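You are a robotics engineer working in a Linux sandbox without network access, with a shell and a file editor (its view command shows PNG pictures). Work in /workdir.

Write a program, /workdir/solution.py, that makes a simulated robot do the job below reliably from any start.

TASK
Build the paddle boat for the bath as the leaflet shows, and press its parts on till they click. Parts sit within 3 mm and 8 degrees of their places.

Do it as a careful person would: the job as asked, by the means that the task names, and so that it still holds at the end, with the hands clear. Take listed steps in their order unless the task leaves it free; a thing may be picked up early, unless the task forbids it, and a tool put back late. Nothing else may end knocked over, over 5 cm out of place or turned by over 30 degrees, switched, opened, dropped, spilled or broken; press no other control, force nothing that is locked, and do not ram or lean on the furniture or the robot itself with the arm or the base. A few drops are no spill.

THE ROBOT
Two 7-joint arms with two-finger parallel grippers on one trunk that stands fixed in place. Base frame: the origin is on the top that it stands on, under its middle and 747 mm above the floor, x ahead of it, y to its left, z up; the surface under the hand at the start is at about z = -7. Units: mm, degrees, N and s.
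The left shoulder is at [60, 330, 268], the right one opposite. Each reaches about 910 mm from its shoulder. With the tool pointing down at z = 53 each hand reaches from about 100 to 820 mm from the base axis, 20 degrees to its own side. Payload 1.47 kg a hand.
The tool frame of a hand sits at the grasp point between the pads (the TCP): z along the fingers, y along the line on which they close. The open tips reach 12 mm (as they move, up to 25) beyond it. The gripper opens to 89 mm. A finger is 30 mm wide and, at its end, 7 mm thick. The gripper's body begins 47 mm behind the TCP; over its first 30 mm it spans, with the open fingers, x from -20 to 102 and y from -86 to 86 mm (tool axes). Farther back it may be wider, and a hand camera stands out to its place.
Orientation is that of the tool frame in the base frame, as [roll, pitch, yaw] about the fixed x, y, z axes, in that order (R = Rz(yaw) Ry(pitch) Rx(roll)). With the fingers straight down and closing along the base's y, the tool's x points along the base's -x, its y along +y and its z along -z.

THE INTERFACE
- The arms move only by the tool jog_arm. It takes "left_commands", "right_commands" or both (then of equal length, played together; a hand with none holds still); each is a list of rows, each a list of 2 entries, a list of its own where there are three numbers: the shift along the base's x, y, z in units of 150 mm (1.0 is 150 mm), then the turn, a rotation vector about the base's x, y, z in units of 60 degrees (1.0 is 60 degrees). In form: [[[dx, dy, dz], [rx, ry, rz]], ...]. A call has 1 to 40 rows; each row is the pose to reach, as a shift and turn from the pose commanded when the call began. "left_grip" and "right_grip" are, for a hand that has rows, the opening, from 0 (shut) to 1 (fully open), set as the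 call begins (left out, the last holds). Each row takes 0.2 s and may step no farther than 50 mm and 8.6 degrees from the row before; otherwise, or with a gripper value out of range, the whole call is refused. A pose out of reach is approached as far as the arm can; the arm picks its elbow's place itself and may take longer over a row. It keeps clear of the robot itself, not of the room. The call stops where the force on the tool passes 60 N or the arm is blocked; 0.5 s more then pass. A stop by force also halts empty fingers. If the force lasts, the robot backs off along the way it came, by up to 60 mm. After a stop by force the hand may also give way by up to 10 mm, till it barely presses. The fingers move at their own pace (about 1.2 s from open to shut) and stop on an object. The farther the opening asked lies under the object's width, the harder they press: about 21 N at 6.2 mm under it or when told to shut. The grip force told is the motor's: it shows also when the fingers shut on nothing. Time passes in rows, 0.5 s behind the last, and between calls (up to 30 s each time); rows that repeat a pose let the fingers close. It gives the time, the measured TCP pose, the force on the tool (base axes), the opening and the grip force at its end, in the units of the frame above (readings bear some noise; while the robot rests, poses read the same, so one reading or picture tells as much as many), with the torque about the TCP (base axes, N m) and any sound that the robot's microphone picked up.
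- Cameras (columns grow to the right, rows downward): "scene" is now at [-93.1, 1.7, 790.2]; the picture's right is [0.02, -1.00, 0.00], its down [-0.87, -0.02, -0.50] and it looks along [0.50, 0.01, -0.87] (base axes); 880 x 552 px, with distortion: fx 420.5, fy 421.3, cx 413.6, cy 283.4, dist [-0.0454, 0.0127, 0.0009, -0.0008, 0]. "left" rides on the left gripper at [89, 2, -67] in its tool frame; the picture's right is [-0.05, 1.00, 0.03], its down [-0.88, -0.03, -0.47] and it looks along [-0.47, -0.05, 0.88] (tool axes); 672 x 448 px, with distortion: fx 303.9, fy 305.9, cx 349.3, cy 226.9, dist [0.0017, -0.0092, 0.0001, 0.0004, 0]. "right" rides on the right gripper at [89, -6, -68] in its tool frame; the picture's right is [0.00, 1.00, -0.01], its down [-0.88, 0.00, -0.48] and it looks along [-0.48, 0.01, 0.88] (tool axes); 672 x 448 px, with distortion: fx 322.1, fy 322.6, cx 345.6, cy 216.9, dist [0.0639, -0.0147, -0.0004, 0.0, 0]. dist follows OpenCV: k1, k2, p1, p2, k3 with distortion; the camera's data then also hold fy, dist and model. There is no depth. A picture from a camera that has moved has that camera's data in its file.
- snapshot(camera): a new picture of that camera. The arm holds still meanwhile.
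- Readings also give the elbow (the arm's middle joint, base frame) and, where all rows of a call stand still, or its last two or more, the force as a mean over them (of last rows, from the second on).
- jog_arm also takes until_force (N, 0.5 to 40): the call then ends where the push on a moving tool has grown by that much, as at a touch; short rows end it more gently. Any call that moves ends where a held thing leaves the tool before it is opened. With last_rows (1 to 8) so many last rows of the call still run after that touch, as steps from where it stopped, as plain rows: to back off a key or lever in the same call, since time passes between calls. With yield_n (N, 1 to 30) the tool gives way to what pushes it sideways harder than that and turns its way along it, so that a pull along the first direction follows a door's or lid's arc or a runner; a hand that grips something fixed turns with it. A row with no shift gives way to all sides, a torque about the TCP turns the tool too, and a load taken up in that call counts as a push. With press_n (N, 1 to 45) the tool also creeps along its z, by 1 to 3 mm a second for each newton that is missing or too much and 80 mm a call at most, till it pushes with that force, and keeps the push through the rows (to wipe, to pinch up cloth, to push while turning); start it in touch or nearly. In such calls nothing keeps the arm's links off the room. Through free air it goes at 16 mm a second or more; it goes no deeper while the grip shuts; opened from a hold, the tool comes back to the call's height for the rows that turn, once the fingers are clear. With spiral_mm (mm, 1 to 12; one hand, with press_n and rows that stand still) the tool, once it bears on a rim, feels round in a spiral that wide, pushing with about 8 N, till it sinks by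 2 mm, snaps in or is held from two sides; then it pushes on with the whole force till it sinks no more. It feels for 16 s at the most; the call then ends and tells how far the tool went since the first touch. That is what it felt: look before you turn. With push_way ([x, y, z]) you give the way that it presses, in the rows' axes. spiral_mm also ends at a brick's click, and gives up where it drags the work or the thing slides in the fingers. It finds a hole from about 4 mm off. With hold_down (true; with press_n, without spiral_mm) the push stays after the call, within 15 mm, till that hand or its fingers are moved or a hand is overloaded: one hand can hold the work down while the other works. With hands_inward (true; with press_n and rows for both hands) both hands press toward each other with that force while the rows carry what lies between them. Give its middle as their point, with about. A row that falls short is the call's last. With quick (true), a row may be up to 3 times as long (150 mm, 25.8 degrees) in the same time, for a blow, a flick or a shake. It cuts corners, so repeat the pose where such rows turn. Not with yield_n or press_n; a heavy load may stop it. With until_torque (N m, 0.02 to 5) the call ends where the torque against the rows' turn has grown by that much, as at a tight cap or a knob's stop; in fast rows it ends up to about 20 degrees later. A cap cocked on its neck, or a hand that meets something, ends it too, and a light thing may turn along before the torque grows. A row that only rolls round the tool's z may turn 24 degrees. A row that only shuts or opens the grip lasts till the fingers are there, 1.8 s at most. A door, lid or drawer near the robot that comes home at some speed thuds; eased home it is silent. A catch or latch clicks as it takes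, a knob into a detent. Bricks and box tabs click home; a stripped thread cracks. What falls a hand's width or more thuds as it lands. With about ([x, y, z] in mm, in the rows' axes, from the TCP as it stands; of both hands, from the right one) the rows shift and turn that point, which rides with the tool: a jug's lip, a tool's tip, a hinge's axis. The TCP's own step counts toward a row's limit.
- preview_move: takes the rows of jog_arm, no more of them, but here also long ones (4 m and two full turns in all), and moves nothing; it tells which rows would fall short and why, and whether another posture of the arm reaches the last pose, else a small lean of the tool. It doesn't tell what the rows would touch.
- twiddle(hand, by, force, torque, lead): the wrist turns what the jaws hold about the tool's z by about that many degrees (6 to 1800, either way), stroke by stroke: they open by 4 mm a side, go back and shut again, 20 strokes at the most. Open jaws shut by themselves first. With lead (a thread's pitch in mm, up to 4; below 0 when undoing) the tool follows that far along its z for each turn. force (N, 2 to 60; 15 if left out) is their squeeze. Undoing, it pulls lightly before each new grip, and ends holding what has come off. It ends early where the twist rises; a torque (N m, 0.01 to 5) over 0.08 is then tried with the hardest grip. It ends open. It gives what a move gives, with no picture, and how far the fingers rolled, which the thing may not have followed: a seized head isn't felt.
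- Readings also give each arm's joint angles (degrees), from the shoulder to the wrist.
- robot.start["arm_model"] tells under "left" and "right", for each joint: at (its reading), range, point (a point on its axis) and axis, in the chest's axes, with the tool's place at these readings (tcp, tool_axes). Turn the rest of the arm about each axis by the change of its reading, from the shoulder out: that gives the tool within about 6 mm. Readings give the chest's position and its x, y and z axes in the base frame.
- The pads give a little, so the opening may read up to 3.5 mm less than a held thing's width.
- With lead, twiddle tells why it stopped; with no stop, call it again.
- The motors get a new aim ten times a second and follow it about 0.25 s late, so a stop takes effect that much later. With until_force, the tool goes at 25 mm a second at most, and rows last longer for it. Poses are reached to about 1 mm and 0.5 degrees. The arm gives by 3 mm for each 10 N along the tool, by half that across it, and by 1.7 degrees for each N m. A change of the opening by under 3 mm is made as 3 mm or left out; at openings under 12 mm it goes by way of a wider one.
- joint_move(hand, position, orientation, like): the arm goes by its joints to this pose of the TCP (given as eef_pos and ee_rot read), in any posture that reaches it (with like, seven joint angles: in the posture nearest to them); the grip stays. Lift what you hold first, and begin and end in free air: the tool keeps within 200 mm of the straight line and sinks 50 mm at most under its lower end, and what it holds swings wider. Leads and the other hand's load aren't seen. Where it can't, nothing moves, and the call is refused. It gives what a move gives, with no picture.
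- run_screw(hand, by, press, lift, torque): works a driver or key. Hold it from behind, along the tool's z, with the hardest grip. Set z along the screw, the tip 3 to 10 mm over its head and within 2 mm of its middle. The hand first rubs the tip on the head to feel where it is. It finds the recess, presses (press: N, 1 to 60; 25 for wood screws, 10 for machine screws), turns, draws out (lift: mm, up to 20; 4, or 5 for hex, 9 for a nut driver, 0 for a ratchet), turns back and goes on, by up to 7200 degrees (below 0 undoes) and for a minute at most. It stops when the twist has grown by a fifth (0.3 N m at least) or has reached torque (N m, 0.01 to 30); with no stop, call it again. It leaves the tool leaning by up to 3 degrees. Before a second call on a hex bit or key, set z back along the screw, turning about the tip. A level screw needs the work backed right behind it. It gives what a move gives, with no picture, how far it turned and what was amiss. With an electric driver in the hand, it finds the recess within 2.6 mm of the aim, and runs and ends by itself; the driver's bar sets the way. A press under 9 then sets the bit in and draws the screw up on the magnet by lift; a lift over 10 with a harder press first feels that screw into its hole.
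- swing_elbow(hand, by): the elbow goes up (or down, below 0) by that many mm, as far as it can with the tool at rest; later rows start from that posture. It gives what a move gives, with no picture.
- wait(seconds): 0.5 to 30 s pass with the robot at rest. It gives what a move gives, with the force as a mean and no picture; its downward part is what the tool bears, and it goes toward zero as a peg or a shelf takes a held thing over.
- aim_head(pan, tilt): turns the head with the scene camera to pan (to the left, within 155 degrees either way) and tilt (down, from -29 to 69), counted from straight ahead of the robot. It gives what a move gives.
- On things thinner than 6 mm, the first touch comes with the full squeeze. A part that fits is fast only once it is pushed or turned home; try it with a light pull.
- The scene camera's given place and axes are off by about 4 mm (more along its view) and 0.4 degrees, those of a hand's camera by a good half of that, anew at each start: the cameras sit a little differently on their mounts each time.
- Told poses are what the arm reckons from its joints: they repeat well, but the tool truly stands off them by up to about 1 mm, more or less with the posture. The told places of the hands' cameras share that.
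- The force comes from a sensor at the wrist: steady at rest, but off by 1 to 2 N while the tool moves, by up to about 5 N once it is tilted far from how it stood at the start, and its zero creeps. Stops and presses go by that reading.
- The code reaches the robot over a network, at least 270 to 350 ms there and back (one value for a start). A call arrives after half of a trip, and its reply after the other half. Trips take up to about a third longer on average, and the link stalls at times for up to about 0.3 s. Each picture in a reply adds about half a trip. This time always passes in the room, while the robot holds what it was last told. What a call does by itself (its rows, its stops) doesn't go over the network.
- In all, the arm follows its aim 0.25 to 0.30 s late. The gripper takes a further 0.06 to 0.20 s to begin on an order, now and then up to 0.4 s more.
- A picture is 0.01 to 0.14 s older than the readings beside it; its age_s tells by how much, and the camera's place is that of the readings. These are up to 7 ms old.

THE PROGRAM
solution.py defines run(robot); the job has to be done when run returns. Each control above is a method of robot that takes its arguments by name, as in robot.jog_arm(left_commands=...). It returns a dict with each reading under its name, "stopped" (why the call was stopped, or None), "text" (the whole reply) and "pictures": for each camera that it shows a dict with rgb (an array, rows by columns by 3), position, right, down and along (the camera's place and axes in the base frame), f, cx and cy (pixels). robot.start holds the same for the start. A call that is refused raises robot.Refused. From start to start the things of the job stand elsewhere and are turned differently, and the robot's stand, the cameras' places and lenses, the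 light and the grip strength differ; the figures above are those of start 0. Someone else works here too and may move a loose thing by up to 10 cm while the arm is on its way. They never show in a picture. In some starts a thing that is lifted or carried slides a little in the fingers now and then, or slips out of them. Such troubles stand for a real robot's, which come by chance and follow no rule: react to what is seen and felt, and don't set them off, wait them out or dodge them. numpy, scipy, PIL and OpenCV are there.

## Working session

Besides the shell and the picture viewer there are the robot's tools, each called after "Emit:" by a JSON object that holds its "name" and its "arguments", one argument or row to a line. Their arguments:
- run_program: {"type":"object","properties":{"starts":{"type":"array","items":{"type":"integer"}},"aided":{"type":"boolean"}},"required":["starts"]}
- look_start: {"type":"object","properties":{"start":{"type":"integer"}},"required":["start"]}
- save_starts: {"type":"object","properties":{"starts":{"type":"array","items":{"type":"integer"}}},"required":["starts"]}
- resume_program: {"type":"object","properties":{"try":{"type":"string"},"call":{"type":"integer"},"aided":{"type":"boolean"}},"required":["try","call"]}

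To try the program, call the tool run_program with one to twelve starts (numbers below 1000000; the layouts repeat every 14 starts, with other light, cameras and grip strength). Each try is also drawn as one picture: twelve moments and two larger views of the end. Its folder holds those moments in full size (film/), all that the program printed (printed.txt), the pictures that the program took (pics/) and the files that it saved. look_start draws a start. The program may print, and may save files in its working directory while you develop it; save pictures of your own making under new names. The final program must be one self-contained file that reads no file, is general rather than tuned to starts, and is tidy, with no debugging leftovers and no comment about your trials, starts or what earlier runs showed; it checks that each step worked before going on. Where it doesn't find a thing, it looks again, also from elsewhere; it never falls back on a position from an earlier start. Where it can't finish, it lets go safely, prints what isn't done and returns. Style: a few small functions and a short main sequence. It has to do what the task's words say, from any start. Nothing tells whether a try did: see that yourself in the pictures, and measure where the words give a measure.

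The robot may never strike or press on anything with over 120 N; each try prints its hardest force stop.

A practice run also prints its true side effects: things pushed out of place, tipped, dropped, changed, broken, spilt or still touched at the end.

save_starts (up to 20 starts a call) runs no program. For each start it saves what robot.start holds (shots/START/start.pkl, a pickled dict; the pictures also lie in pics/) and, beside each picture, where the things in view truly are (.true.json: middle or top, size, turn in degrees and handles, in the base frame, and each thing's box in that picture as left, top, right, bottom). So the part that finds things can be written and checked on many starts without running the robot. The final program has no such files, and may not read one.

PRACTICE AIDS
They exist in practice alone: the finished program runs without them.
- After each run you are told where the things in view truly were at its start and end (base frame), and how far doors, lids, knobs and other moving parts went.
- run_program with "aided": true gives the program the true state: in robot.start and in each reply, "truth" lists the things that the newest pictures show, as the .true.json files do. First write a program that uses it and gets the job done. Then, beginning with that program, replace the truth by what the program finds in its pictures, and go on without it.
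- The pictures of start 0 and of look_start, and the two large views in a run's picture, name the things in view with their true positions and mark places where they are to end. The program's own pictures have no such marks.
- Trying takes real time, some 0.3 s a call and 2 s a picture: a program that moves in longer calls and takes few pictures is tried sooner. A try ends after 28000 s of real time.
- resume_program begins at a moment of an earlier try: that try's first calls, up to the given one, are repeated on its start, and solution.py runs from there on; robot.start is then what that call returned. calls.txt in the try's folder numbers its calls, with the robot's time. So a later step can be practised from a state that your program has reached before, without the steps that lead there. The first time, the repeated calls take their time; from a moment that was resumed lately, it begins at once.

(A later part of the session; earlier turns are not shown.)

Emit:
{"name": "run_program", "arguments": {
  "starts": [0,1,2,3,5,6,7,8,10,11,12],
  "aided": true
}}

```text
start 0: the program ran to its end; ended at 79 s after 46 calls; force stops 0; side effects: none; picture: runs/010_start0/film.png
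truly, at the start (base frame, mm): boat hull middle [538.0, 41.0, 24.0], turned 6.0 degrees; ballast block middle [341.0, 202.0, 16.0], turned -59.0 degrees; paddle wheel middle [956.0, 172.0, 23.0], turned 23.0 degrees; life ring middle [348.0, 84.0, 6.0], turned 77.0 degrees; boat cabin middle [440.0, -142.0, 14.0], turned -138.0 degrees; axle clip middle [682.0, 171.0, 8.0], turned 159.0 degrees; axle clip middle [727.0, -9.0, 8.0], turned 28.0 degrees; deck vent middle [857.0, 8.0, 10.0], turned -135.0 degrees; deck vent middle [694.0, 100.0, 11.0], turned 111.0 degrees; wheelhouse middle [87.0, 63.0, 10.0], turned -175.0 degrees; smokestack middle [184.0, 64.0, 12.0], turned -68.0 degrees; wheelhouse roof middle [304.0, -184.0, 1.0], turned -11.0 degrees; smokestack crown middle [288.0, 107.0, 8.0], turned -180.0 degrees; duck captain middle [699.0, 227.0, 12.0], turned -111.0 degrees; boat mast middle [761.0, 237.0, 8.0], turned -167.0 degrees; boat flag middle [614.0, 135.0, 8.0], turned -110.0 degrees
truly, at the end (base frame, mm): boat hull middle [538.0, 41.0, 24.0], turned 6.0 degrees; ballast block middle [341.0, 202.0, 16.0], turned -59.0 degrees; paddle wheel middle [956.0, 172.0, 23.0], turned 23.0 degrees; life ring middle [348.0, 84.0, 6.0], turned 77.0 degrees; boat cabin middle [440.0, -142.0, 14.0], turned -138.0 degrees; axle clip middle [682.0, 171.0, 8.0], turned 159.0 degrees; axle clip middle [727.0, -9.0, 8.0], turned 28.0 degrees; deck vent middle [694.0, 100.0, 11.0], turned 111.0 degrees; wheelhouse middle [87.0, 63.0, 10.0], turned -175.0 degrees; smokestack middle [184.0, 64.0, 12.0], turned -68.0 degrees; wheelhouse roof middle [304.0, -184.0, 1.0], turned -11.0 degrees; smokestack crown middle [288.0, 107.0, 8.0], turned -180.0 degrees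; duck captain middle [699.0, 227.0, 12.0], turned -111.0 degrees; boat mast middle [761.0, 237.0, 8.0], turned -167.0 degrees; boat flag middle [614.0, 135.0, 8.0], turned -110.0 degrees; bath boat board middle [518.0, 102.0, -4.0], turned 10.0 degrees
hull [539.3  41.1  26.3] 263.6 board [517. 103.   2.] leaflet [494. 288.  -2.]
hull [537.9  41.5  22.4] 266.9

start 1: the program ran to its end; ended at 83 s after 47 calls; force stops 0; side effects: none; picture: runs/010_start1/film.png
truly, at the start (base frame, mm): boat hull middle [283.0, 321.0, 31.0], turned -153.0 degrees; ballast block middle [239.0, 519.0, 16.0], turned -85.0 degrees; paddle wheel middle [506.0, 96.0, 35.0], turned 64.0 degrees; life ring middle [476.0, 353.0, 12.0], turned 19.0 degrees; boat cabin middle [499.0, 465.0, 27.0], turned -165.0 degrees; axle clip middle [396.0, 168.0, 14.0], turned -100.0 degrees; axle clip middle [353.0, 55.0, 14.0], turned -97.0 degrees; deck vent middle [357.0, 141.0, 17.0], turned 47.0 degrees; deck vent middle [202.0, 100.0, 14.0], turned -162.0 degrees; wheelhouse middle [597.0, 613.0, 20.0], turned 166.0 degrees; smokestack middle [373.0, 608.0, 19.0], turned -139.0 degrees; wheelhouse roof middle [259.0, 593.0, 7.0], turned -14.0 degrees; smokestack crown middle [341.0, 462.0, 14.0], turned -66.0 degrees; duck captain middle [430.0, 27.0, 19.0], turned -94.0 degrees; boat mast middle [528.0, 182.0, 15.0], turned -149.0 degrees; boat flag middle [440.0, -55.0, 14.0], turned 104.0 degrees
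truly, at the end (base frame, mm): boat hull middle [283.0, 321.0, 31.0], turned -153.0 degrees; ballast block middle [239.0, 519.0, 16.0], turned -85.0 degrees; paddle wheel middle [506.0, 96.0, 35.0], turned 64.0 degrees; life ring middle [476.0, 353.0, 12.0], turned 19.0 degrees; boat cabin middle [499.0, 465.0, 27.0], turned -165.0 degrees; axle clip middle [396.0, 168.0, 14.0], turned -100.0 degrees; axle clip middle [353.0, 55.0, 14.0], turned -97.0 degrees; deck vent middle [357.0, 141.0, 17.0], turned 47.0 degrees; deck vent middle [202.0, 100.0, 14.0], turned -162.0 degrees; smokestack middle [373.0, 608.0, 19.0], turned -139.0 degrees; wheelhouse roof middle [259.0, 593.0, 7.0], turned -14.0 degrees; smokestack crown middle [341.0, 462.0, 14.0], turned -66.0 degrees; duck captain middle [430.0, 27.0, 19.0], turned -94.0 degrees; boat mast middle [528.0, 182.0, 15.0], turned -149.0 degrees; boat flag middle [440.0, -55.0, 14.0], turned 104.0 degrees; bath boat board middle [421.0, 290.0, 3.0], turned -102.0 degrees
hull [282.8 321.7  32.7] 266.8 board [422. 290.   8.] leaflet [604. 261.   4.]
hull [282.4 320.9  30.9] 267.7

start 2: the program crashed; ended at 36 s after 22 calls; force stops 0; side effects: none; picture: runs/010_start2/film.png
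truly, at the start (base frame, mm): boat hull middle [530.0, -60.0, 27.0], turned 1.0 degrees; ballast block middle [467.0, 23.0, 20.0], turned 111.0 degrees; paddle wheel middle [756.0, -44.0, 31.0], turned -1.0 degrees; life ring middle [362.0, -120.0, 11.0], turned -79.0 degrees; boat cabin middle [330.0, 20.0, 24.0], turned -59.0 degrees; axle clip middle [835.0, -64.0, 12.0], turned -88.0 degrees; axle clip middle [716.0, -128.0, 12.0], turned 166.0 degrees; deck vent middle [661.0, 106.0, 15.0], turned 103.0 degrees; deck vent middle [820.0, 83.0, 15.0], turned -48.0 degrees; wheelhouse middle [219.0, 101.0, 20.0], turned 48.0 degrees; smokestack middle [257.0, 0.0, 16.0], turned 128.0 degrees; wheelhouse roof middle [247.0, -124.0, 12.0], turned 174.0 degrees; smokestack crown middle [404.0, -142.0, 12.0], turned -6.0 degrees; duck captain middle [561.0, -197.0, 10.0], turned 74.0 degrees; boat mast middle [600.0, 11.0, 13.0], turned 122.0 degrees; boat flag middle [685.0, 36.0, 12.0], turned -76.0 degrees
truly, at the end (base frame, mm): boat hull middle [530.0, -60.0, 27.0], turned 1.0 degrees; ballast block middle [467.0, 23.0, 20.0], turned 111.0 degrees; paddle wheel middle [756.0, -44.0, 31.0], turned -1.0 degrees; life ring middle [362.0, -120.0, 11.0], turned -79.0 degrees; boat cabin middle [330.0, 20.0, 24.0], turned -59.0 degrees; axle clip middle [835.0, -64.0, 12.0], turned -88.0 degrees; axle clip middle [716.0, -128.0, 12.0], turned 166.0 degrees; deck vent middle [661.0, 106.0, 15.0], turned 103.0 degrees; deck vent middle [820.0, 83.0, 15.0], turned -48.0 degrees; wheelhouse middle [219.0, 101.0, 20.0], turned 48.0 degrees; smokestack middle [257.0, 0.0, 16.0], turned 128.0 degrees; wheelhouse roof middle [247.0, -124.0, 12.0], turned 174.0 degrees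; smokestack crown middle [404.0, -142.0, 12.0], turned -6.0 degrees; duck captain middle [561.0, -197.0, 10.0], turned 74.0 degrees; boat mast middle [600.0, 11.0, 13.0], turned 122.0 degrees; boat flag middle [685.0, 36.0, 12.0], turned -76.0 degrees
Traceback (most recent call last):
  File "solution.py", line 1070, in run
    find_board(bench, views)
    ~~~~~~~~~~^^^^^^^^^^^^^^
  File "solution.py", line 975, in find_board
    raise Failed("the board is not to be seen")
<run_path>.Failed: the board is not to be seen

start 3: the program ran to its end; ended at 78 s after 45 calls; force stops 0; side effects: none; picture: runs/010_start3/film.png
truly, at the start (base frame, mm): boat hull middle [271.0, 365.0, 23.0], turned -99.0 degrees; ballast block middle [191.0, 428.0, 16.0], turned 170.0 degrees; paddle wheel middle [377.0, 138.0, 28.0], turned 170.0 degrees; life ring middle [479.0, 574.0, 7.0], turned 74.0 degrees; boat cabin middle [446.0, 416.0, 20.0], turned 107.0 degrees; axle clip middle [214.0, 161.0, 8.0], turned -121.0 degrees; axle clip middle [269.0, -3.0, 2.0], turned 122.0 degrees; deck vent middle [334.0, 198.0, 11.0], turned -21.0 degrees; deck vent middle [231.0, 93.0, 11.0], turned -105.0 degrees; wheelhouse middle [350.0, 689.0, 17.0], turned -179.0 degrees; smokestack middle [240.0, 776.0, 6.0], turned -13.0 degrees; wheelhouse roof middle [484.0, 668.0, 8.0], turned -21.0 degrees; smokestack crown middle [379.0, 574.0, 8.0], turned 71.0 degrees; duck captain middle [319.0, 292.0, 12.0], turned -136.0 degrees; boat mast middle [402.0, 8.0, 6.0], turned -101.0 degrees; boat flag middle [434.0, 204.0, 9.0], turned -165.0 degrees
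truly, at the end (base frame, mm): boat hull middle [271.0, 365.0, 23.0], turned -99.0 degrees; ballast block middle [191.0, 428.0, 16.0], turned 170.0 degrees; paddle wheel middle [377.0, 138.0, 28.0], turned 170.0 degrees; life ring middle [479.0, 574.0, 7.0], turned 74.0 degrees; boat cabin middle [446.0, 416.0, 20.0], turned 107.0 degrees; axle clip middle [214.0, 161.0, 8.0], turned -121.0 degrees; axle clip middle [269.0, -3.0, 2.0], turned 122.0 degrees; deck vent middle [334.0, 198.0, 11.0], turned -21.0 degrees; deck vent middle [231.0, 93.0, 11.0], turned -105.0 degrees; wheelhouse middle [350.0, 689.0, 17.0], turned -179.0 degrees; smokestack middle [240.0, 776.0, 6.0], turned -13.0 degrees; wheelhouse roof middle [484.0, 668.0, 8.0], turned -21.0 degrees; smokestack crown middle [379.0, 574.0, 8.0], turned 71.0 degrees; duck captain middle [319.0, 292.0, 12.0], turned -136.0 degrees; boat mast middle [402.0, 8.0, 6.0], turned -101.0 degrees; boat flag middle [434.0, 204.0, 9.0], turned -165.0 degrees
hull [270.5 365.5  19.5] 243.8 board [330. 366.  -3.] leaflet [515. 348.  -5.]
hull [270.9 365.3  23.1] 245.1

start 5: the program ran to its end; ended at 80 s after 46 calls; force stops 0; side effects: none; picture: runs/010_start5/film.png
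truly, at the start (base frame, mm): boat hull middle [263.0, 388.0, 28.0], turned 75.0 degrees; ballast block middle [505.0, 452.0, 21.0], turned -43.0 degrees; paddle wheel middle [253.0, 158.0, 33.0], turned -1.0 degrees; life ring middle [158.0, 560.0, 4.0], turned -171.0 degrees; boat cabin middle [419.0, 440.0, 25.0], turned -82.0 degrees; axle clip middle [366.0, 30.0, 12.0], turned 38.0 degrees; axle clip middle [183.0, 70.0, 12.0], turned 101.0 degrees; deck vent middle [95.0, 213.0, 9.0], turned 154.0 degrees; deck vent middle [402.0, 313.0, 15.0], turned -60.0 degrees; wheelhouse middle [233.0, 771.0, 14.0], turned -64.0 degrees; smokestack middle [407.0, 662.0, 17.0], turned -50.0 degrees; wheelhouse roof middle [475.0, 602.0, 12.0], turned 150.0 degrees; smokestack crown middle [268.0, 572.0, 12.0], turned 55.0 degrees; duck captain middle [434.0, 136.0, 17.0], turned 33.0 degrees; boat mast middle [331.0, 170.0, 13.0], turned 44.0 degrees; boat flag middle [196.0, 367.0, 13.0], turned -110.0 degrees
truly, at the end (base frame, mm): boat hull middle [263.0, 388.0, 28.0], turned 75.0 degrees; ballast block middle [505.0, 452.0, 21.0], turned -43.0 degrees; paddle wheel middle [253.0, 158.0, 33.0], turned -1.0 degrees; life ring middle [158.0, 560.0, 4.0], turned -171.0 degrees; boat cabin middle [419.0, 440.0, 25.0], turned -82.0 degrees; axle clip middle [366.0, 30.0, 12.0], turned 38.0 degrees; axle clip middle [183.0, 70.0, 12.0], turned 101.0 degrees; deck vent middle [95.0, 213.0, 9.0], turned 154.0 degrees; deck vent middle [402.0, 313.0, 15.0], turned -60.0 degrees; smokestack middle [407.0, 662.0, 17.0], turned -50.0 degrees; smokestack crown middle [268.0, 572.0, 12.0], turned 55.0 degrees; duck captain middle [434.0, 136.0, 17.0], turned 33.0 degrees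; boat mast middle [331.0, 170.0, 13.0], turned 44.0 degrees; boat flag middle [196.0, 367.0, 13.0], turned -110.0 degrees; bath boat board middle [357.0, 350.0, 1.0], turned -94.0 degrees; boat leaflet middle [633.0, 338.0, 126.0], turned -94.0 degrees
hull [262.7 388.2  29.5] 258.8 board [358. 350.   6.] leaflet [540. 344.   3.]
hull [262.6 387.8  28. ] 259.6

start 6: the program ran to its end; ended at 79 s after 44 calls; force stops 0; side effects: none; picture: runs/010_start6/film.png
truly, at the start (base frame, mm): boat hull middle [536.0, -153.0, 26.0], turned -9.0 degrees; ballast block middle [297.0, -147.0, 18.0], turned 113.0 degrees; paddle wheel middle [663.0, -104.0, 30.0], turned -115.0 degrees; life ring middle [433.0, 27.0, 9.0], turned 49.0 degrees; boat cabin middle [400.0, -282.0, 16.0], turned -59.0 degrees; axle clip middle [769.0, -117.0, 10.0], turned 59.0 degrees; axle clip middle [862.0, -69.0, 10.0], turned -76.0 degrees; deck vent middle [512.0, -70.0, 13.0], turned -103.0 degrees; deck vent middle [820.0, -81.0, 13.0], turned 21.0 degrees; wheelhouse middle [178.0, -240.0, 12.0], turned 23.0 degrees; smokestack middle [118.0, -136.0, 8.0], turned 33.0 degrees; wheelhouse roof middle [189.0, -6.0, 6.0], turned 121.0 degrees; smokestack crown middle [382.0, -31.0, 10.0], turned -1.0 degrees; duck captain middle [609.0, -1.0, 14.0], turned -77.0 degrees; boat mast middle [555.0, -226.0, 11.0], turned 142.0 degrees; boat flag middle [745.0, -207.0, 11.0], turned 178.0 degrees
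truly, at the end (base frame, mm): boat hull middle [536.0, -153.0, 26.0], turned -9.0 degrees; ballast block middle [297.0, -147.0, 18.0], turned 113.0 degrees; paddle wheel middle [663.0, -104.0, 30.0], turned -115.0 degrees; life ring middle [433.0, 27.0, 9.0], turned 49.0 degrees; boat cabin middle [400.0, -282.0, 16.0], turned -59.0 degrees; axle clip middle [769.0, -117.0, 10.0], turned 59.0 degrees; axle clip middle [862.0, -69.0, 10.0], turned -76.0 degrees; deck vent middle [512.0, -70.0, 13.0], turned -103.0 degrees; deck vent middle [820.0, -81.0, 13.0], turned 21.0 degrees; wheelhouse middle [178.0, -240.0, 12.0], turned 23.0 degrees; smokestack middle [118.0, -136.0, 8.0], turned 33.0 degrees; wheelhouse roof middle [189.0, -6.0, 6.0], turned 121.0 degrees; smokestack crown middle [382.0, -31.0, 10.0], turned -1.0 degrees; duck captain middle [609.0, -1.0, 14.0], turned -77.0 degrees; boat mast middle [555.0, -226.0, 11.0], turned 142.0 degrees; boat flag middle [745.0, -207.0, 11.0], turned 178.0 degrees
hull [ 540.2 -149.    24.7] 248.1 board [533. -86.   2.] leaflet [583.  95.   2.]
hull [ 540.5 -147.4   31.7] 240.0

start 7: the program ran to its end; ended at 89 s after 46 calls; force stops 0; side effects: none; picture: runs/010_start7/film.png
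truly, at the start (base frame, mm): boat hull middle [251.0, 374.0, 25.0], turned -92.0 degrees; ballast block middle [391.0, 516.0, 18.0], turned 41.0 degrees; paddle wheel middle [328.0, 183.0, 29.0], turned 16.0 degrees; life ring middle [351.0, 450.0, 9.0], turned -46.0 degrees; boat cabin middle [196.0, 612.0, 22.0], turned -85.0 degrees; axle clip middle [176.0, 124.0, 8.0], turned 149.0 degrees; axle clip middle [190.0, 281.0, 10.0], turned 69.0 degrees; deck vent middle [175.0, 60.0, 9.0], turned 159.0 degrees; deck vent middle [374.0, 237.0, 13.0], turned 170.0 degrees; wheelhouse middle [474.0, 682.0, 18.0], turned 57.0 degrees; smokestack middle [301.0, 747.0, 8.0], turned 152.0 degrees; wheelhouse roof middle [195.0, 791.0, 3.0], turned -54.0 degrees; smokestack crown middle [125.0, 478.0, 3.0], turned 106.0 degrees; duck captain middle [391.0, 377.0, 14.0], turned 151.0 degrees; boat mast middle [186.0, 213.0, 11.0], turned 99.0 degrees; boat flag middle [428.0, 257.0, 10.0], turned 105.0 degrees
truly, at the end (base frame, mm): boat hull middle [251.0, 374.0, 25.0], turned -92.0 degrees; ballast block middle [391.0, 516.0, 18.0], turned 41.0 degrees; paddle wheel middle [328.0, 183.0, 29.0], turned 16.0 degrees; life ring middle [351.0, 450.0, 9.0], turned -46.0 degrees; boat cabin middle [196.0, 612.0, 22.0], turned -85.0 degrees; axle clip middle [176.0, 124.0, 8.0], turned 149.0 degrees; axle clip middle [190.0, 281.0, 10.0], turned 69.0 degrees; deck vent middle [175.0, 60.0, 9.0], turned 159.0 degrees; deck vent middle [374.0, 237.0, 13.0], turned 170.0 degrees; smokestack middle [301.0, 747.0, 8.0], turned 152.0 degrees; wheelhouse roof middle [195.0, 791.0, 3.0], turned -54.0 degrees; smokestack crown middle [125.0, 478.0, 3.0], turned 106.0 degrees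; duck captain middle [391.0, 377.0, 14.0], turned 151.0 degrees; boat mast middle [186.0, 213.0, 11.0], turned 99.0 degrees; boat flag middle [428.0, 257.0, 10.0], turned 105.0 degrees; bath boat board middle [341.0, 378.0, -1.0], turned -89.0 degrees
hull [251.3 375.2  23.7] 244.1 board [334. 379.   1.] leaflet [520. 384.   0.]
hull [251.5 374.9  25. ] 244.5

start 8: the program crashed; ended at 33 s after 21 calls; force stops 0; side effects: none; picture: runs/010_start8/film.png
truly, at the start (base frame, mm): boat hull middle [550.0, -261.0, 25.0], turned 81.0 degrees; ballast block middle [394.0, -205.0, 17.0], turned -175.0 degrees; paddle wheel middle [725.0, -170.0, 30.0], turned 108.0 degrees; life ring middle [281.0, -99.0, 7.0], turned 35.0 degrees; boat cabin middle [423.0, -137.0, 22.0], turned -7.0 degrees; axle clip middle [722.0, -283.0, 8.0], turned -7.0 degrees; axle clip middle [869.0, -296.0, 8.0], turned -115.0 degrees; deck vent middle [767.0, -68.0, 11.0], turned 71.0 degrees; deck vent middle [704.0, -63.0, 11.0], turned -151.0 degrees; wheelhouse middle [352.0, 87.0, 17.0], turned 109.0 degrees; smokestack middle [283.0, 15.0, 13.0], turned -45.0 degrees; wheelhouse roof middle [508.0, -42.0, 8.0], turned 178.0 degrees; smokestack crown middle [527.0, 46.0, 8.0], turned -21.0 degrees; duck captain middle [647.0, -86.0, 13.0], turned 50.0 degrees; boat mast middle [843.0, -174.0, 9.0], turned -150.0 degrees; boat flag middle [653.0, -22.0, 9.0], turned -23.0 degrees
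truly, at the end (base frame, mm): boat hull middle [550.0, -261.0, 25.0], turned 81.0 degrees; ballast block middle [394.0, -205.0, 17.0], turned -175.0 degrees; paddle wheel middle [725.0, -170.0, 30.0], turned 108.0 degrees; life ring middle [281.0, -99.0, 7.0], turned 35.0 degrees; boat cabin middle [423.0, -137.0, 22.0], turned -7.0 degrees; axle clip middle [722.0, -283.0, 8.0], turned -7.0 degrees; axle clip middle [869.0, -296.0, 8.0], turned -115.0 degrees; deck vent middle [767.0, -68.0, 11.0], turned 71.0 degrees; deck vent middle [704.0, -63.0, 11.0], turned -151.0 degrees; wheelhouse middle [352.0, 87.0, 17.0], turned 109.0 degrees; smokestack middle [283.0, 15.0, 13.0], turned -45.0 degrees; wheelhouse roof middle [508.0, -42.0, 8.0], turned 178.0 degrees; smokestack crown middle [527.0, 46.0, 8.0], turned -21.0 degrees; duck captain middle [647.0, -86.0, 13.0], turned 50.0 degrees; boat mast middle [843.0, -174.0, 9.0], turned -150.0 degrees; boat flag middle [653.0, -22.0, 9.0], turned -23.0 degrees
Traceback (most recent call last):
  File "solution.py", line 1070, in run
    find_board(bench, views)
    ~~~~~~~~~~^^^^^^^^^^^^^^
  File "solution.py", line 975, in find_board
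    raise Failed("the board is not to be seen")
<run_path>.Failed: the board is not to be seen

start 10: the program ran to its end; ended at 83 s after 45 calls; force stops 0; side effects: none; picture: runs/010_start10/film.png
truly, at the start (base frame, mm): boat hull middle [262.0, 379.0, 27.0], turned 43.0 degrees; paddle wheel middle [208.0, 176.0, 28.0], turned 87.0 degrees; life ring middle [506.0, 573.0, 10.0], turned 81.0 degrees; boat cabin middle [471.0, 429.0, 24.0], turned -89.0 degrees; axle clip middle [514.0, 73.0, 12.0], turned -131.0 degrees; axle clip middle [227.0, 86.0, 12.0], turned -128.0 degrees; deck vent middle [373.0, -95.0, 8.0], turned 62.0 degrees; deck vent middle [426.0, -42.0, 8.0], turned -94.0 degrees; wheelhouse middle [199.0, 653.0, 13.0], turned 2.0 degrees; smokestack middle [537.0, 677.0, 9.0], turned 48.0 degrees; wheelhouse roof middle [298.0, 606.0, 11.0], turned -143.0 degrees; smokestack crown middle [531.0, 456.0, 12.0], turned -16.0 degrees; duck captain middle [347.0, 168.0, 16.0], turned -166.0 degrees; boat mast middle [397.0, 112.0, 12.0], turned 28.0 degrees; boat flag middle [414.0, 181.0, 12.0], turned 6.0 degrees; folded pajama top middle [560.0, -319.0, 29.0], turned -8.0 degrees
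truly, at the end (base frame, mm): boat hull middle [262.0, 379.0, 27.0], turned 43.0 degrees; ballast block middle [232.0, 552.0, 13.0], turned -124.0 degrees; paddle wheel middle [208.0, 176.0, 28.0], turned 87.0 degrees; life ring middle [506.0, 573.0, 10.0], turned 81.0 degrees; boat cabin middle [471.0, 429.0, 24.0], turned -89.0 degrees; axle clip middle [514.0, 73.0, 12.0], turned -131.0 degrees; axle clip middle [227.0, 86.0, 12.0], turned -128.0 degrees; deck vent middle [373.0, -95.0, 8.0], turned 62.0 degrees; deck vent middle [426.0, -42.0, 8.0], turned -94.0 degrees; wheelhouse middle [199.0, 653.0, 13.0], turned 2.0 degrees; smokestack middle [537.0, 677.0, 9.0], turned 48.0 degrees; wheelhouse roof middle [298.0, 606.0, 11.0], turned -143.0 degrees; duck captain middle [347.0, 168.0, 16.0], turned -166.0 degrees; boat mast middle [397.0, 112.0, 12.0], turned 28.0 degrees; boat flag middle [414.0, 181.0, 12.0], turned 6.0 degrees; bath boat board middle [411.0, 326.0, 1.0], turned -99.0 degrees
hull [262.8 379.6  26.2] 249.5 board [413. 327.   3.] leaflet [602. 325.   2.]
hull [262.3 378.4  25.9] 251.9

start 11: the program ran to its end; ended at 91 s after 46 calls; force stops 0; side effects: none; picture: runs/010_start11/film.png
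truly, at the start (base frame, mm): boat hull middle [247.0, 390.0, 30.0], turned -87.0 degrees; ballast block middle [182.0, 616.0, 22.0], turned 131.0 degrees; paddle wheel middle [327.0, 207.0, 34.0], turned -85.0 degrees; life ring middle [157.0, 441.0, 12.0], turned 64.0 degrees; boat cabin middle [345.0, 596.0, 27.0], turned -142.0 degrees; axle clip middle [166.0, 343.0, 14.0], turned 53.0 degrees; axle clip middle [167.0, 219.0, 14.0], turned 33.0 degrees; deck vent middle [417.0, 142.0, 17.0], turned -18.0 degrees; deck vent middle [482.0, 217.0, 16.0], turned 29.0 degrees; wheelhouse middle [282.0, 705.0, 23.0], turned 56.0 degrees; smokestack middle [360.0, 727.0, 18.0], turned 89.0 degrees; wheelhouse roof middle [124.0, 670.0, 11.0], turned 19.0 degrees; smokestack crown middle [450.0, 433.0, 14.0], turned -16.0 degrees; duck captain middle [333.0, 370.0, 18.0], turned 12.0 degrees; boat mast middle [425.0, 93.0, 15.0], turned -26.0 degrees; boat flag middle [384.0, 333.0, 14.0], turned 115.0 degrees
truly, at the end (base frame, mm): boat hull middle [247.0, 390.0, 30.0], turned -87.0 degrees; ballast block middle [182.0, 616.0, 22.0], turned 131.0 degrees; paddle wheel middle [327.0, 207.0, 34.0], turned -85.0 degrees; life ring middle [157.0, 441.0, 12.0], turned 64.0 degrees; boat cabin middle [345.0, 596.0, 27.0], turned -142.0 degrees; axle clip middle [166.0, 343.0, 14.0], turned 53.0 degrees; axle clip middle [167.0, 219.0, 14.0], turned 33.0 degrees; deck vent middle [417.0, 142.0, 17.0], turned -18.0 degrees; deck vent middle [482.0, 217.0, 16.0], turned 29.0 degrees; wheelhouse middle [282.0, 705.0, 23.0], turned 56.0 degrees; smokestack middle [360.0, 727.0, 18.0], turned 89.0 degrees; wheelhouse roof middle [124.0, 670.0, 11.0], turned 19.0 degrees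; smokestack crown middle [450.0, 433.0, 14.0], turned -16.0 degrees; duck captain middle [333.0, 370.0, 18.0], turned 12.0 degrees; boat mast middle [425.0, 93.0, 15.0], turned -26.0 degrees; boat flag middle [384.0, 333.0, 14.0], turned 115.0 degrees
hull [248.2 389.4  27.7] 259.5 board [319. 394.   4.] leaflet [493. 404.   4.]
hull [247.1 389.2  27.9] 261.0

start 12: the program ran to its end; ended at 81 s after 47 calls; force stops 0; side effects: none; picture: runs/010_start12/film.png
truly, at the start (base frame, mm): boat hull middle [509.0, 50.0, 28.0], turned 25.0 degrees; ballast block middle [342.0, -157.0, 13.0], turned -35.0 degrees; paddle wheel middle [716.0, 37.0, 32.0], turned 131.0 degrees; life ring middle [434.0, -72.0, 10.0], turned 40.0 degrees; boat cabin middle [406.0, 159.0, 25.0], turned -14.0 degrees; axle clip middle [699.0, 182.0, 12.0], turned -116.0 degrees; axle clip middle [798.0, 254.0, 12.0], turned 153.0 degrees; deck vent middle [856.0, 146.0, 12.0], turned -6.0 degrees; deck vent middle [658.0, 254.0, 15.0], turned -177.0 degrees; wheelhouse middle [313.0, -231.0, 14.0], turned -175.0 degrees; smokestack middle [152.0, -70.0, 10.0], turned 174.0 degrees; wheelhouse roof middle [168.0, 94.0, 11.0], turned 46.0 degrees; smokestack crown middle [271.0, 140.0, 12.0], turned 89.0 degrees; duck captain middle [744.0, 288.0, 16.0], turned 120.0 degrees; boat mast middle [784.0, 83.0, 12.0], turned 109.0 degrees; boat flag middle [459.0, 208.0, 12.0], turned 124.0 degrees
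truly, at the end (base frame, mm): boat hull middle [509.0, 50.0, 28.0], turned 25.0 degrees; ballast block middle [342.0, -157.0, 13.0], turned -35.0 degrees; paddle wheel middle [716.0, 37.0, 32.0], turned 131.0 degrees; life ring middle [434.0, -72.0, 10.0], turned 40.0 degrees; boat cabin middle [406.0, 159.0, 25.0], turned -14.0 degrees; axle clip middle [699.0, 182.0, 12.0], turned -116.0 degrees; axle clip middle [798.0, 254.0, 12.0], turned 153.0 degrees; deck vent middle [658.0, 254.0, 15.0], turned -177.0 degrees; wheelhouse middle [313.0, -231.0, 14.0], turned -175.0 degrees; smokestack middle [152.0, -70.0, 10.0], turned 174.0 degrees; wheelhouse roof middle [168.0, 94.0, 11.0], turned 46.0 degrees; smokestack crown middle [271.0, 140.0, 12.0], turned 89.0 degrees; duck captain middle [744.0, 288.0, 16.0], turned 120.0 degrees; boat flag middle [459.0, 208.0, 12.0], turned 124.0 degrees; bath boat board middle [500.0, 107.0, 1.0], turned 14.0 degrees; boat leaflet middle [435.0, 381.0, 139.0], turned 16.0 degrees
hull [508.4  51.5  29.2] 257.2 board [504. 110.   6.] leaflet [464. 282.   5.]
hull [508.5  51.1  28.3] 260.8
```

```bash
cd /workdir && ls -la . src dev runs && wc -l src/*.py
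```

```text
.:
total 104
drwxr-xr-x  9 agent agent  4096 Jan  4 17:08 .
drwxr-xr-x 22 root  root   4096 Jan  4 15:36 ..
-rwxr-xr-x  1 agent agent   160 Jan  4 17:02 build.sh
drwxr-xr-x  2 agent agent  4096 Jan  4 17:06 dev
-rw-r--r--  1 agent agent   648 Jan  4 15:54 mont.py
drwxr-xr-x  2 agent agent  4096 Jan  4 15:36 pics
drwxr-xr-x 22 agent agent  4096 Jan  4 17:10 runs
drwxr-xr-x 39 agent agent  4096 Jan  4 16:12 shots
-rw-r--r--  1 agent agent 52709 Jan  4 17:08 solution.py
drwxr-xr-x  2 agent agent  4096 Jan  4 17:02 src
drwxr-xr-x  3 agent agent  4096 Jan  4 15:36 start0
-rw-r--r--  1 agent agent   707 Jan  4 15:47 truth.py
drwxr-xr-x  2 agent agent  4096 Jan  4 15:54 v

dev:
total 116
drwxr-xr-x 2 agent agent 4096 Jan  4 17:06 .
drwxr-xr-x 9 agent agent 4096 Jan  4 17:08 ..
-rw-r--r-- 1 agent agent  463 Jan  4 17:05 all.py
-rw-r--r-- 1 agent agent 1830 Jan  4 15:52 base0.py
-rw-r--r-- 1 agent agent 1045 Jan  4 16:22 common.py
-rw-r--r-- 1 agent agent  545 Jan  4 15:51 e1.py
-rw-r--r-- 1 agent agent 1133 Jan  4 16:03 e2.py
-rw-r--r-- 1 agent agent 2703 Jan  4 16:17 e3.py
-rw-r--r-- 1 agent agent 2022 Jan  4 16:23 e4.py
-rw-r--r-- 1 agent agent 1100 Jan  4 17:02 fake.py
-rw-r--r-- 1 agent agent 3805 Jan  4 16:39 measure.py
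-rw-r--r-- 1 agent agent 4171 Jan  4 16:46 pm.py
-rw-r--r-- 1 agent agent  794 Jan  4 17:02 recorder.py
-rw-r--r-- 1 agent agent 2031 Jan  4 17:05 replay.py
-rw-r--r-- 1 agent agent 1251 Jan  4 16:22 t1.py
-rw-r--r-- 1 agent agent  829 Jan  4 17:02 t10.py
-rw-r--r-- 1 agent agent  248 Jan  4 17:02 t11.py
-rw-r--r-- 1 agent agent  645 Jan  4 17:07 t12.py
-rw-r--r-- 1 agent agent  941 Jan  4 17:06 t13.py
-rw-r--r-- 1 agent agent 1018 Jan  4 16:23 t2.py
-rw-r--r-- 1 agent agent 2957 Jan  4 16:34 t3.py
-rw-r--r-- 1 agent agent 1432 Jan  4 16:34 t4.py
-rw-r--r-- 1 agent agent 1818 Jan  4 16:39 t5.py
-rw-r--r-- 1 agent agent 1056 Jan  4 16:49 t6.py
-rw-r--r-- 1 agent agent 2352 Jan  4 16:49 t7.py
-rw-r--r-- 1 agent agent  738 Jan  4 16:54 t8.py
-rw-r--r-- 1 agent agent  726 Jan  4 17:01 t9.py
-rw-r--r-- 1 agent agent  554 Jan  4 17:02 tail_survey.py

runs:
total 88
drwxr-xr-x 22 agent agent 4096 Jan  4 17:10 .
drwxr-xr-x  9 agent agent 4096 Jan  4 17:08 ..
drwxr-xr-x  3 agent agent 4096 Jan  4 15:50 002_start15
drwxr-xr-x  4 agent agent 4096 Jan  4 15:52 003_start15
drwxr-xr-x  4 agent agent 4096 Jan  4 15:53 004_start15
drwxr-xr-x  4 agent agent 4096 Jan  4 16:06 005_start8
drwxr-xr-x  4 agent agent 4096 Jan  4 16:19 007_start12
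drwxr-xr-x  4 agent agent 4096 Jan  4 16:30 008_start2
drwxr-xr-x  4 agent agent 4096 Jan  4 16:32 008_start20
drwxr-xr-x  4 agent agent 4096 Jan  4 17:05 009_start13
drwxr-xr-x  4 agent agent 4096 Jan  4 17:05 009_start4
drwxr-xr-x  4 agent agent 4096 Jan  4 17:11 010_start0
drwxr-xr-x  4 agent agent 4096 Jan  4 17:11 010_start1
drwxr-xr-x  4 agent agent 4096 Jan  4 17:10 010_start10
drwxr-xr-x  4 agent agent 4096 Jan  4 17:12 010_start11
drwxr-xr-x  4 agent agent 4096 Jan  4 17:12 010_start12
drwxr-xr-x  4 agent agent 4096 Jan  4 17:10 010_start2
drwxr-xr-x  4 agent agent 4096 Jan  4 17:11 010_start3
drwxr-xr-x  4 agent agent 4096 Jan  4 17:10 010_start5
drwxr-xr-x  4 agent agent 4096 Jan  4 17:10 010_start6
drwxr-xr-x  4 agent agent 4096 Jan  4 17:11 010_start7
drwxr-xr-x  4 agent agent 4096 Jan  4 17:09 010_start8

src:
total 80
drwxr-xr-x 2 agent agent 4096 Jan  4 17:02 .
drwxr-xr-x 9 agent agent 4096 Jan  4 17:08 ..
-rw-r--r-- 1 agent agent 1953 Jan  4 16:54 a_geometry.py
-rw-r--r-- 1 agent agent 4563 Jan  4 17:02 b_shapes.py
-rw-r--r-- 1 agent agent 6010 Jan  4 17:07 c_parts.py
-rw-r--r-- 1 agent agent 7415 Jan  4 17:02 d_views.py
-rw-r--r-- 1 agent agent 7109 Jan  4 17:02 e_finding.py
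-rw-r--r-- 1 agent agent 6328 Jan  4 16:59 f_arm.py
-rw-r--r-- 1 agent agent 3755 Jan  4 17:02 g_hand.py
-rw-r--r-- 1 agent agent 5225 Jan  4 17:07 h_bench.py
-rw-r--r-- 1 agent agent 4657 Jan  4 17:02 i_moving.py
-rw-r--r-- 1 agent agent 4346 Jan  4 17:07 j_survey.py
   70 src/a_geometry.py
   96 src/b_shapes.py
   99 src/c_parts.py
  141 src/d_views.py
  129 src/e_finding.py
  114 src/f_arm.py
   79 src/g_hand.py
  109 src/h_bench.py
  103 src/i_moving.py
   94 src/j_survey.py
 1034 total
```

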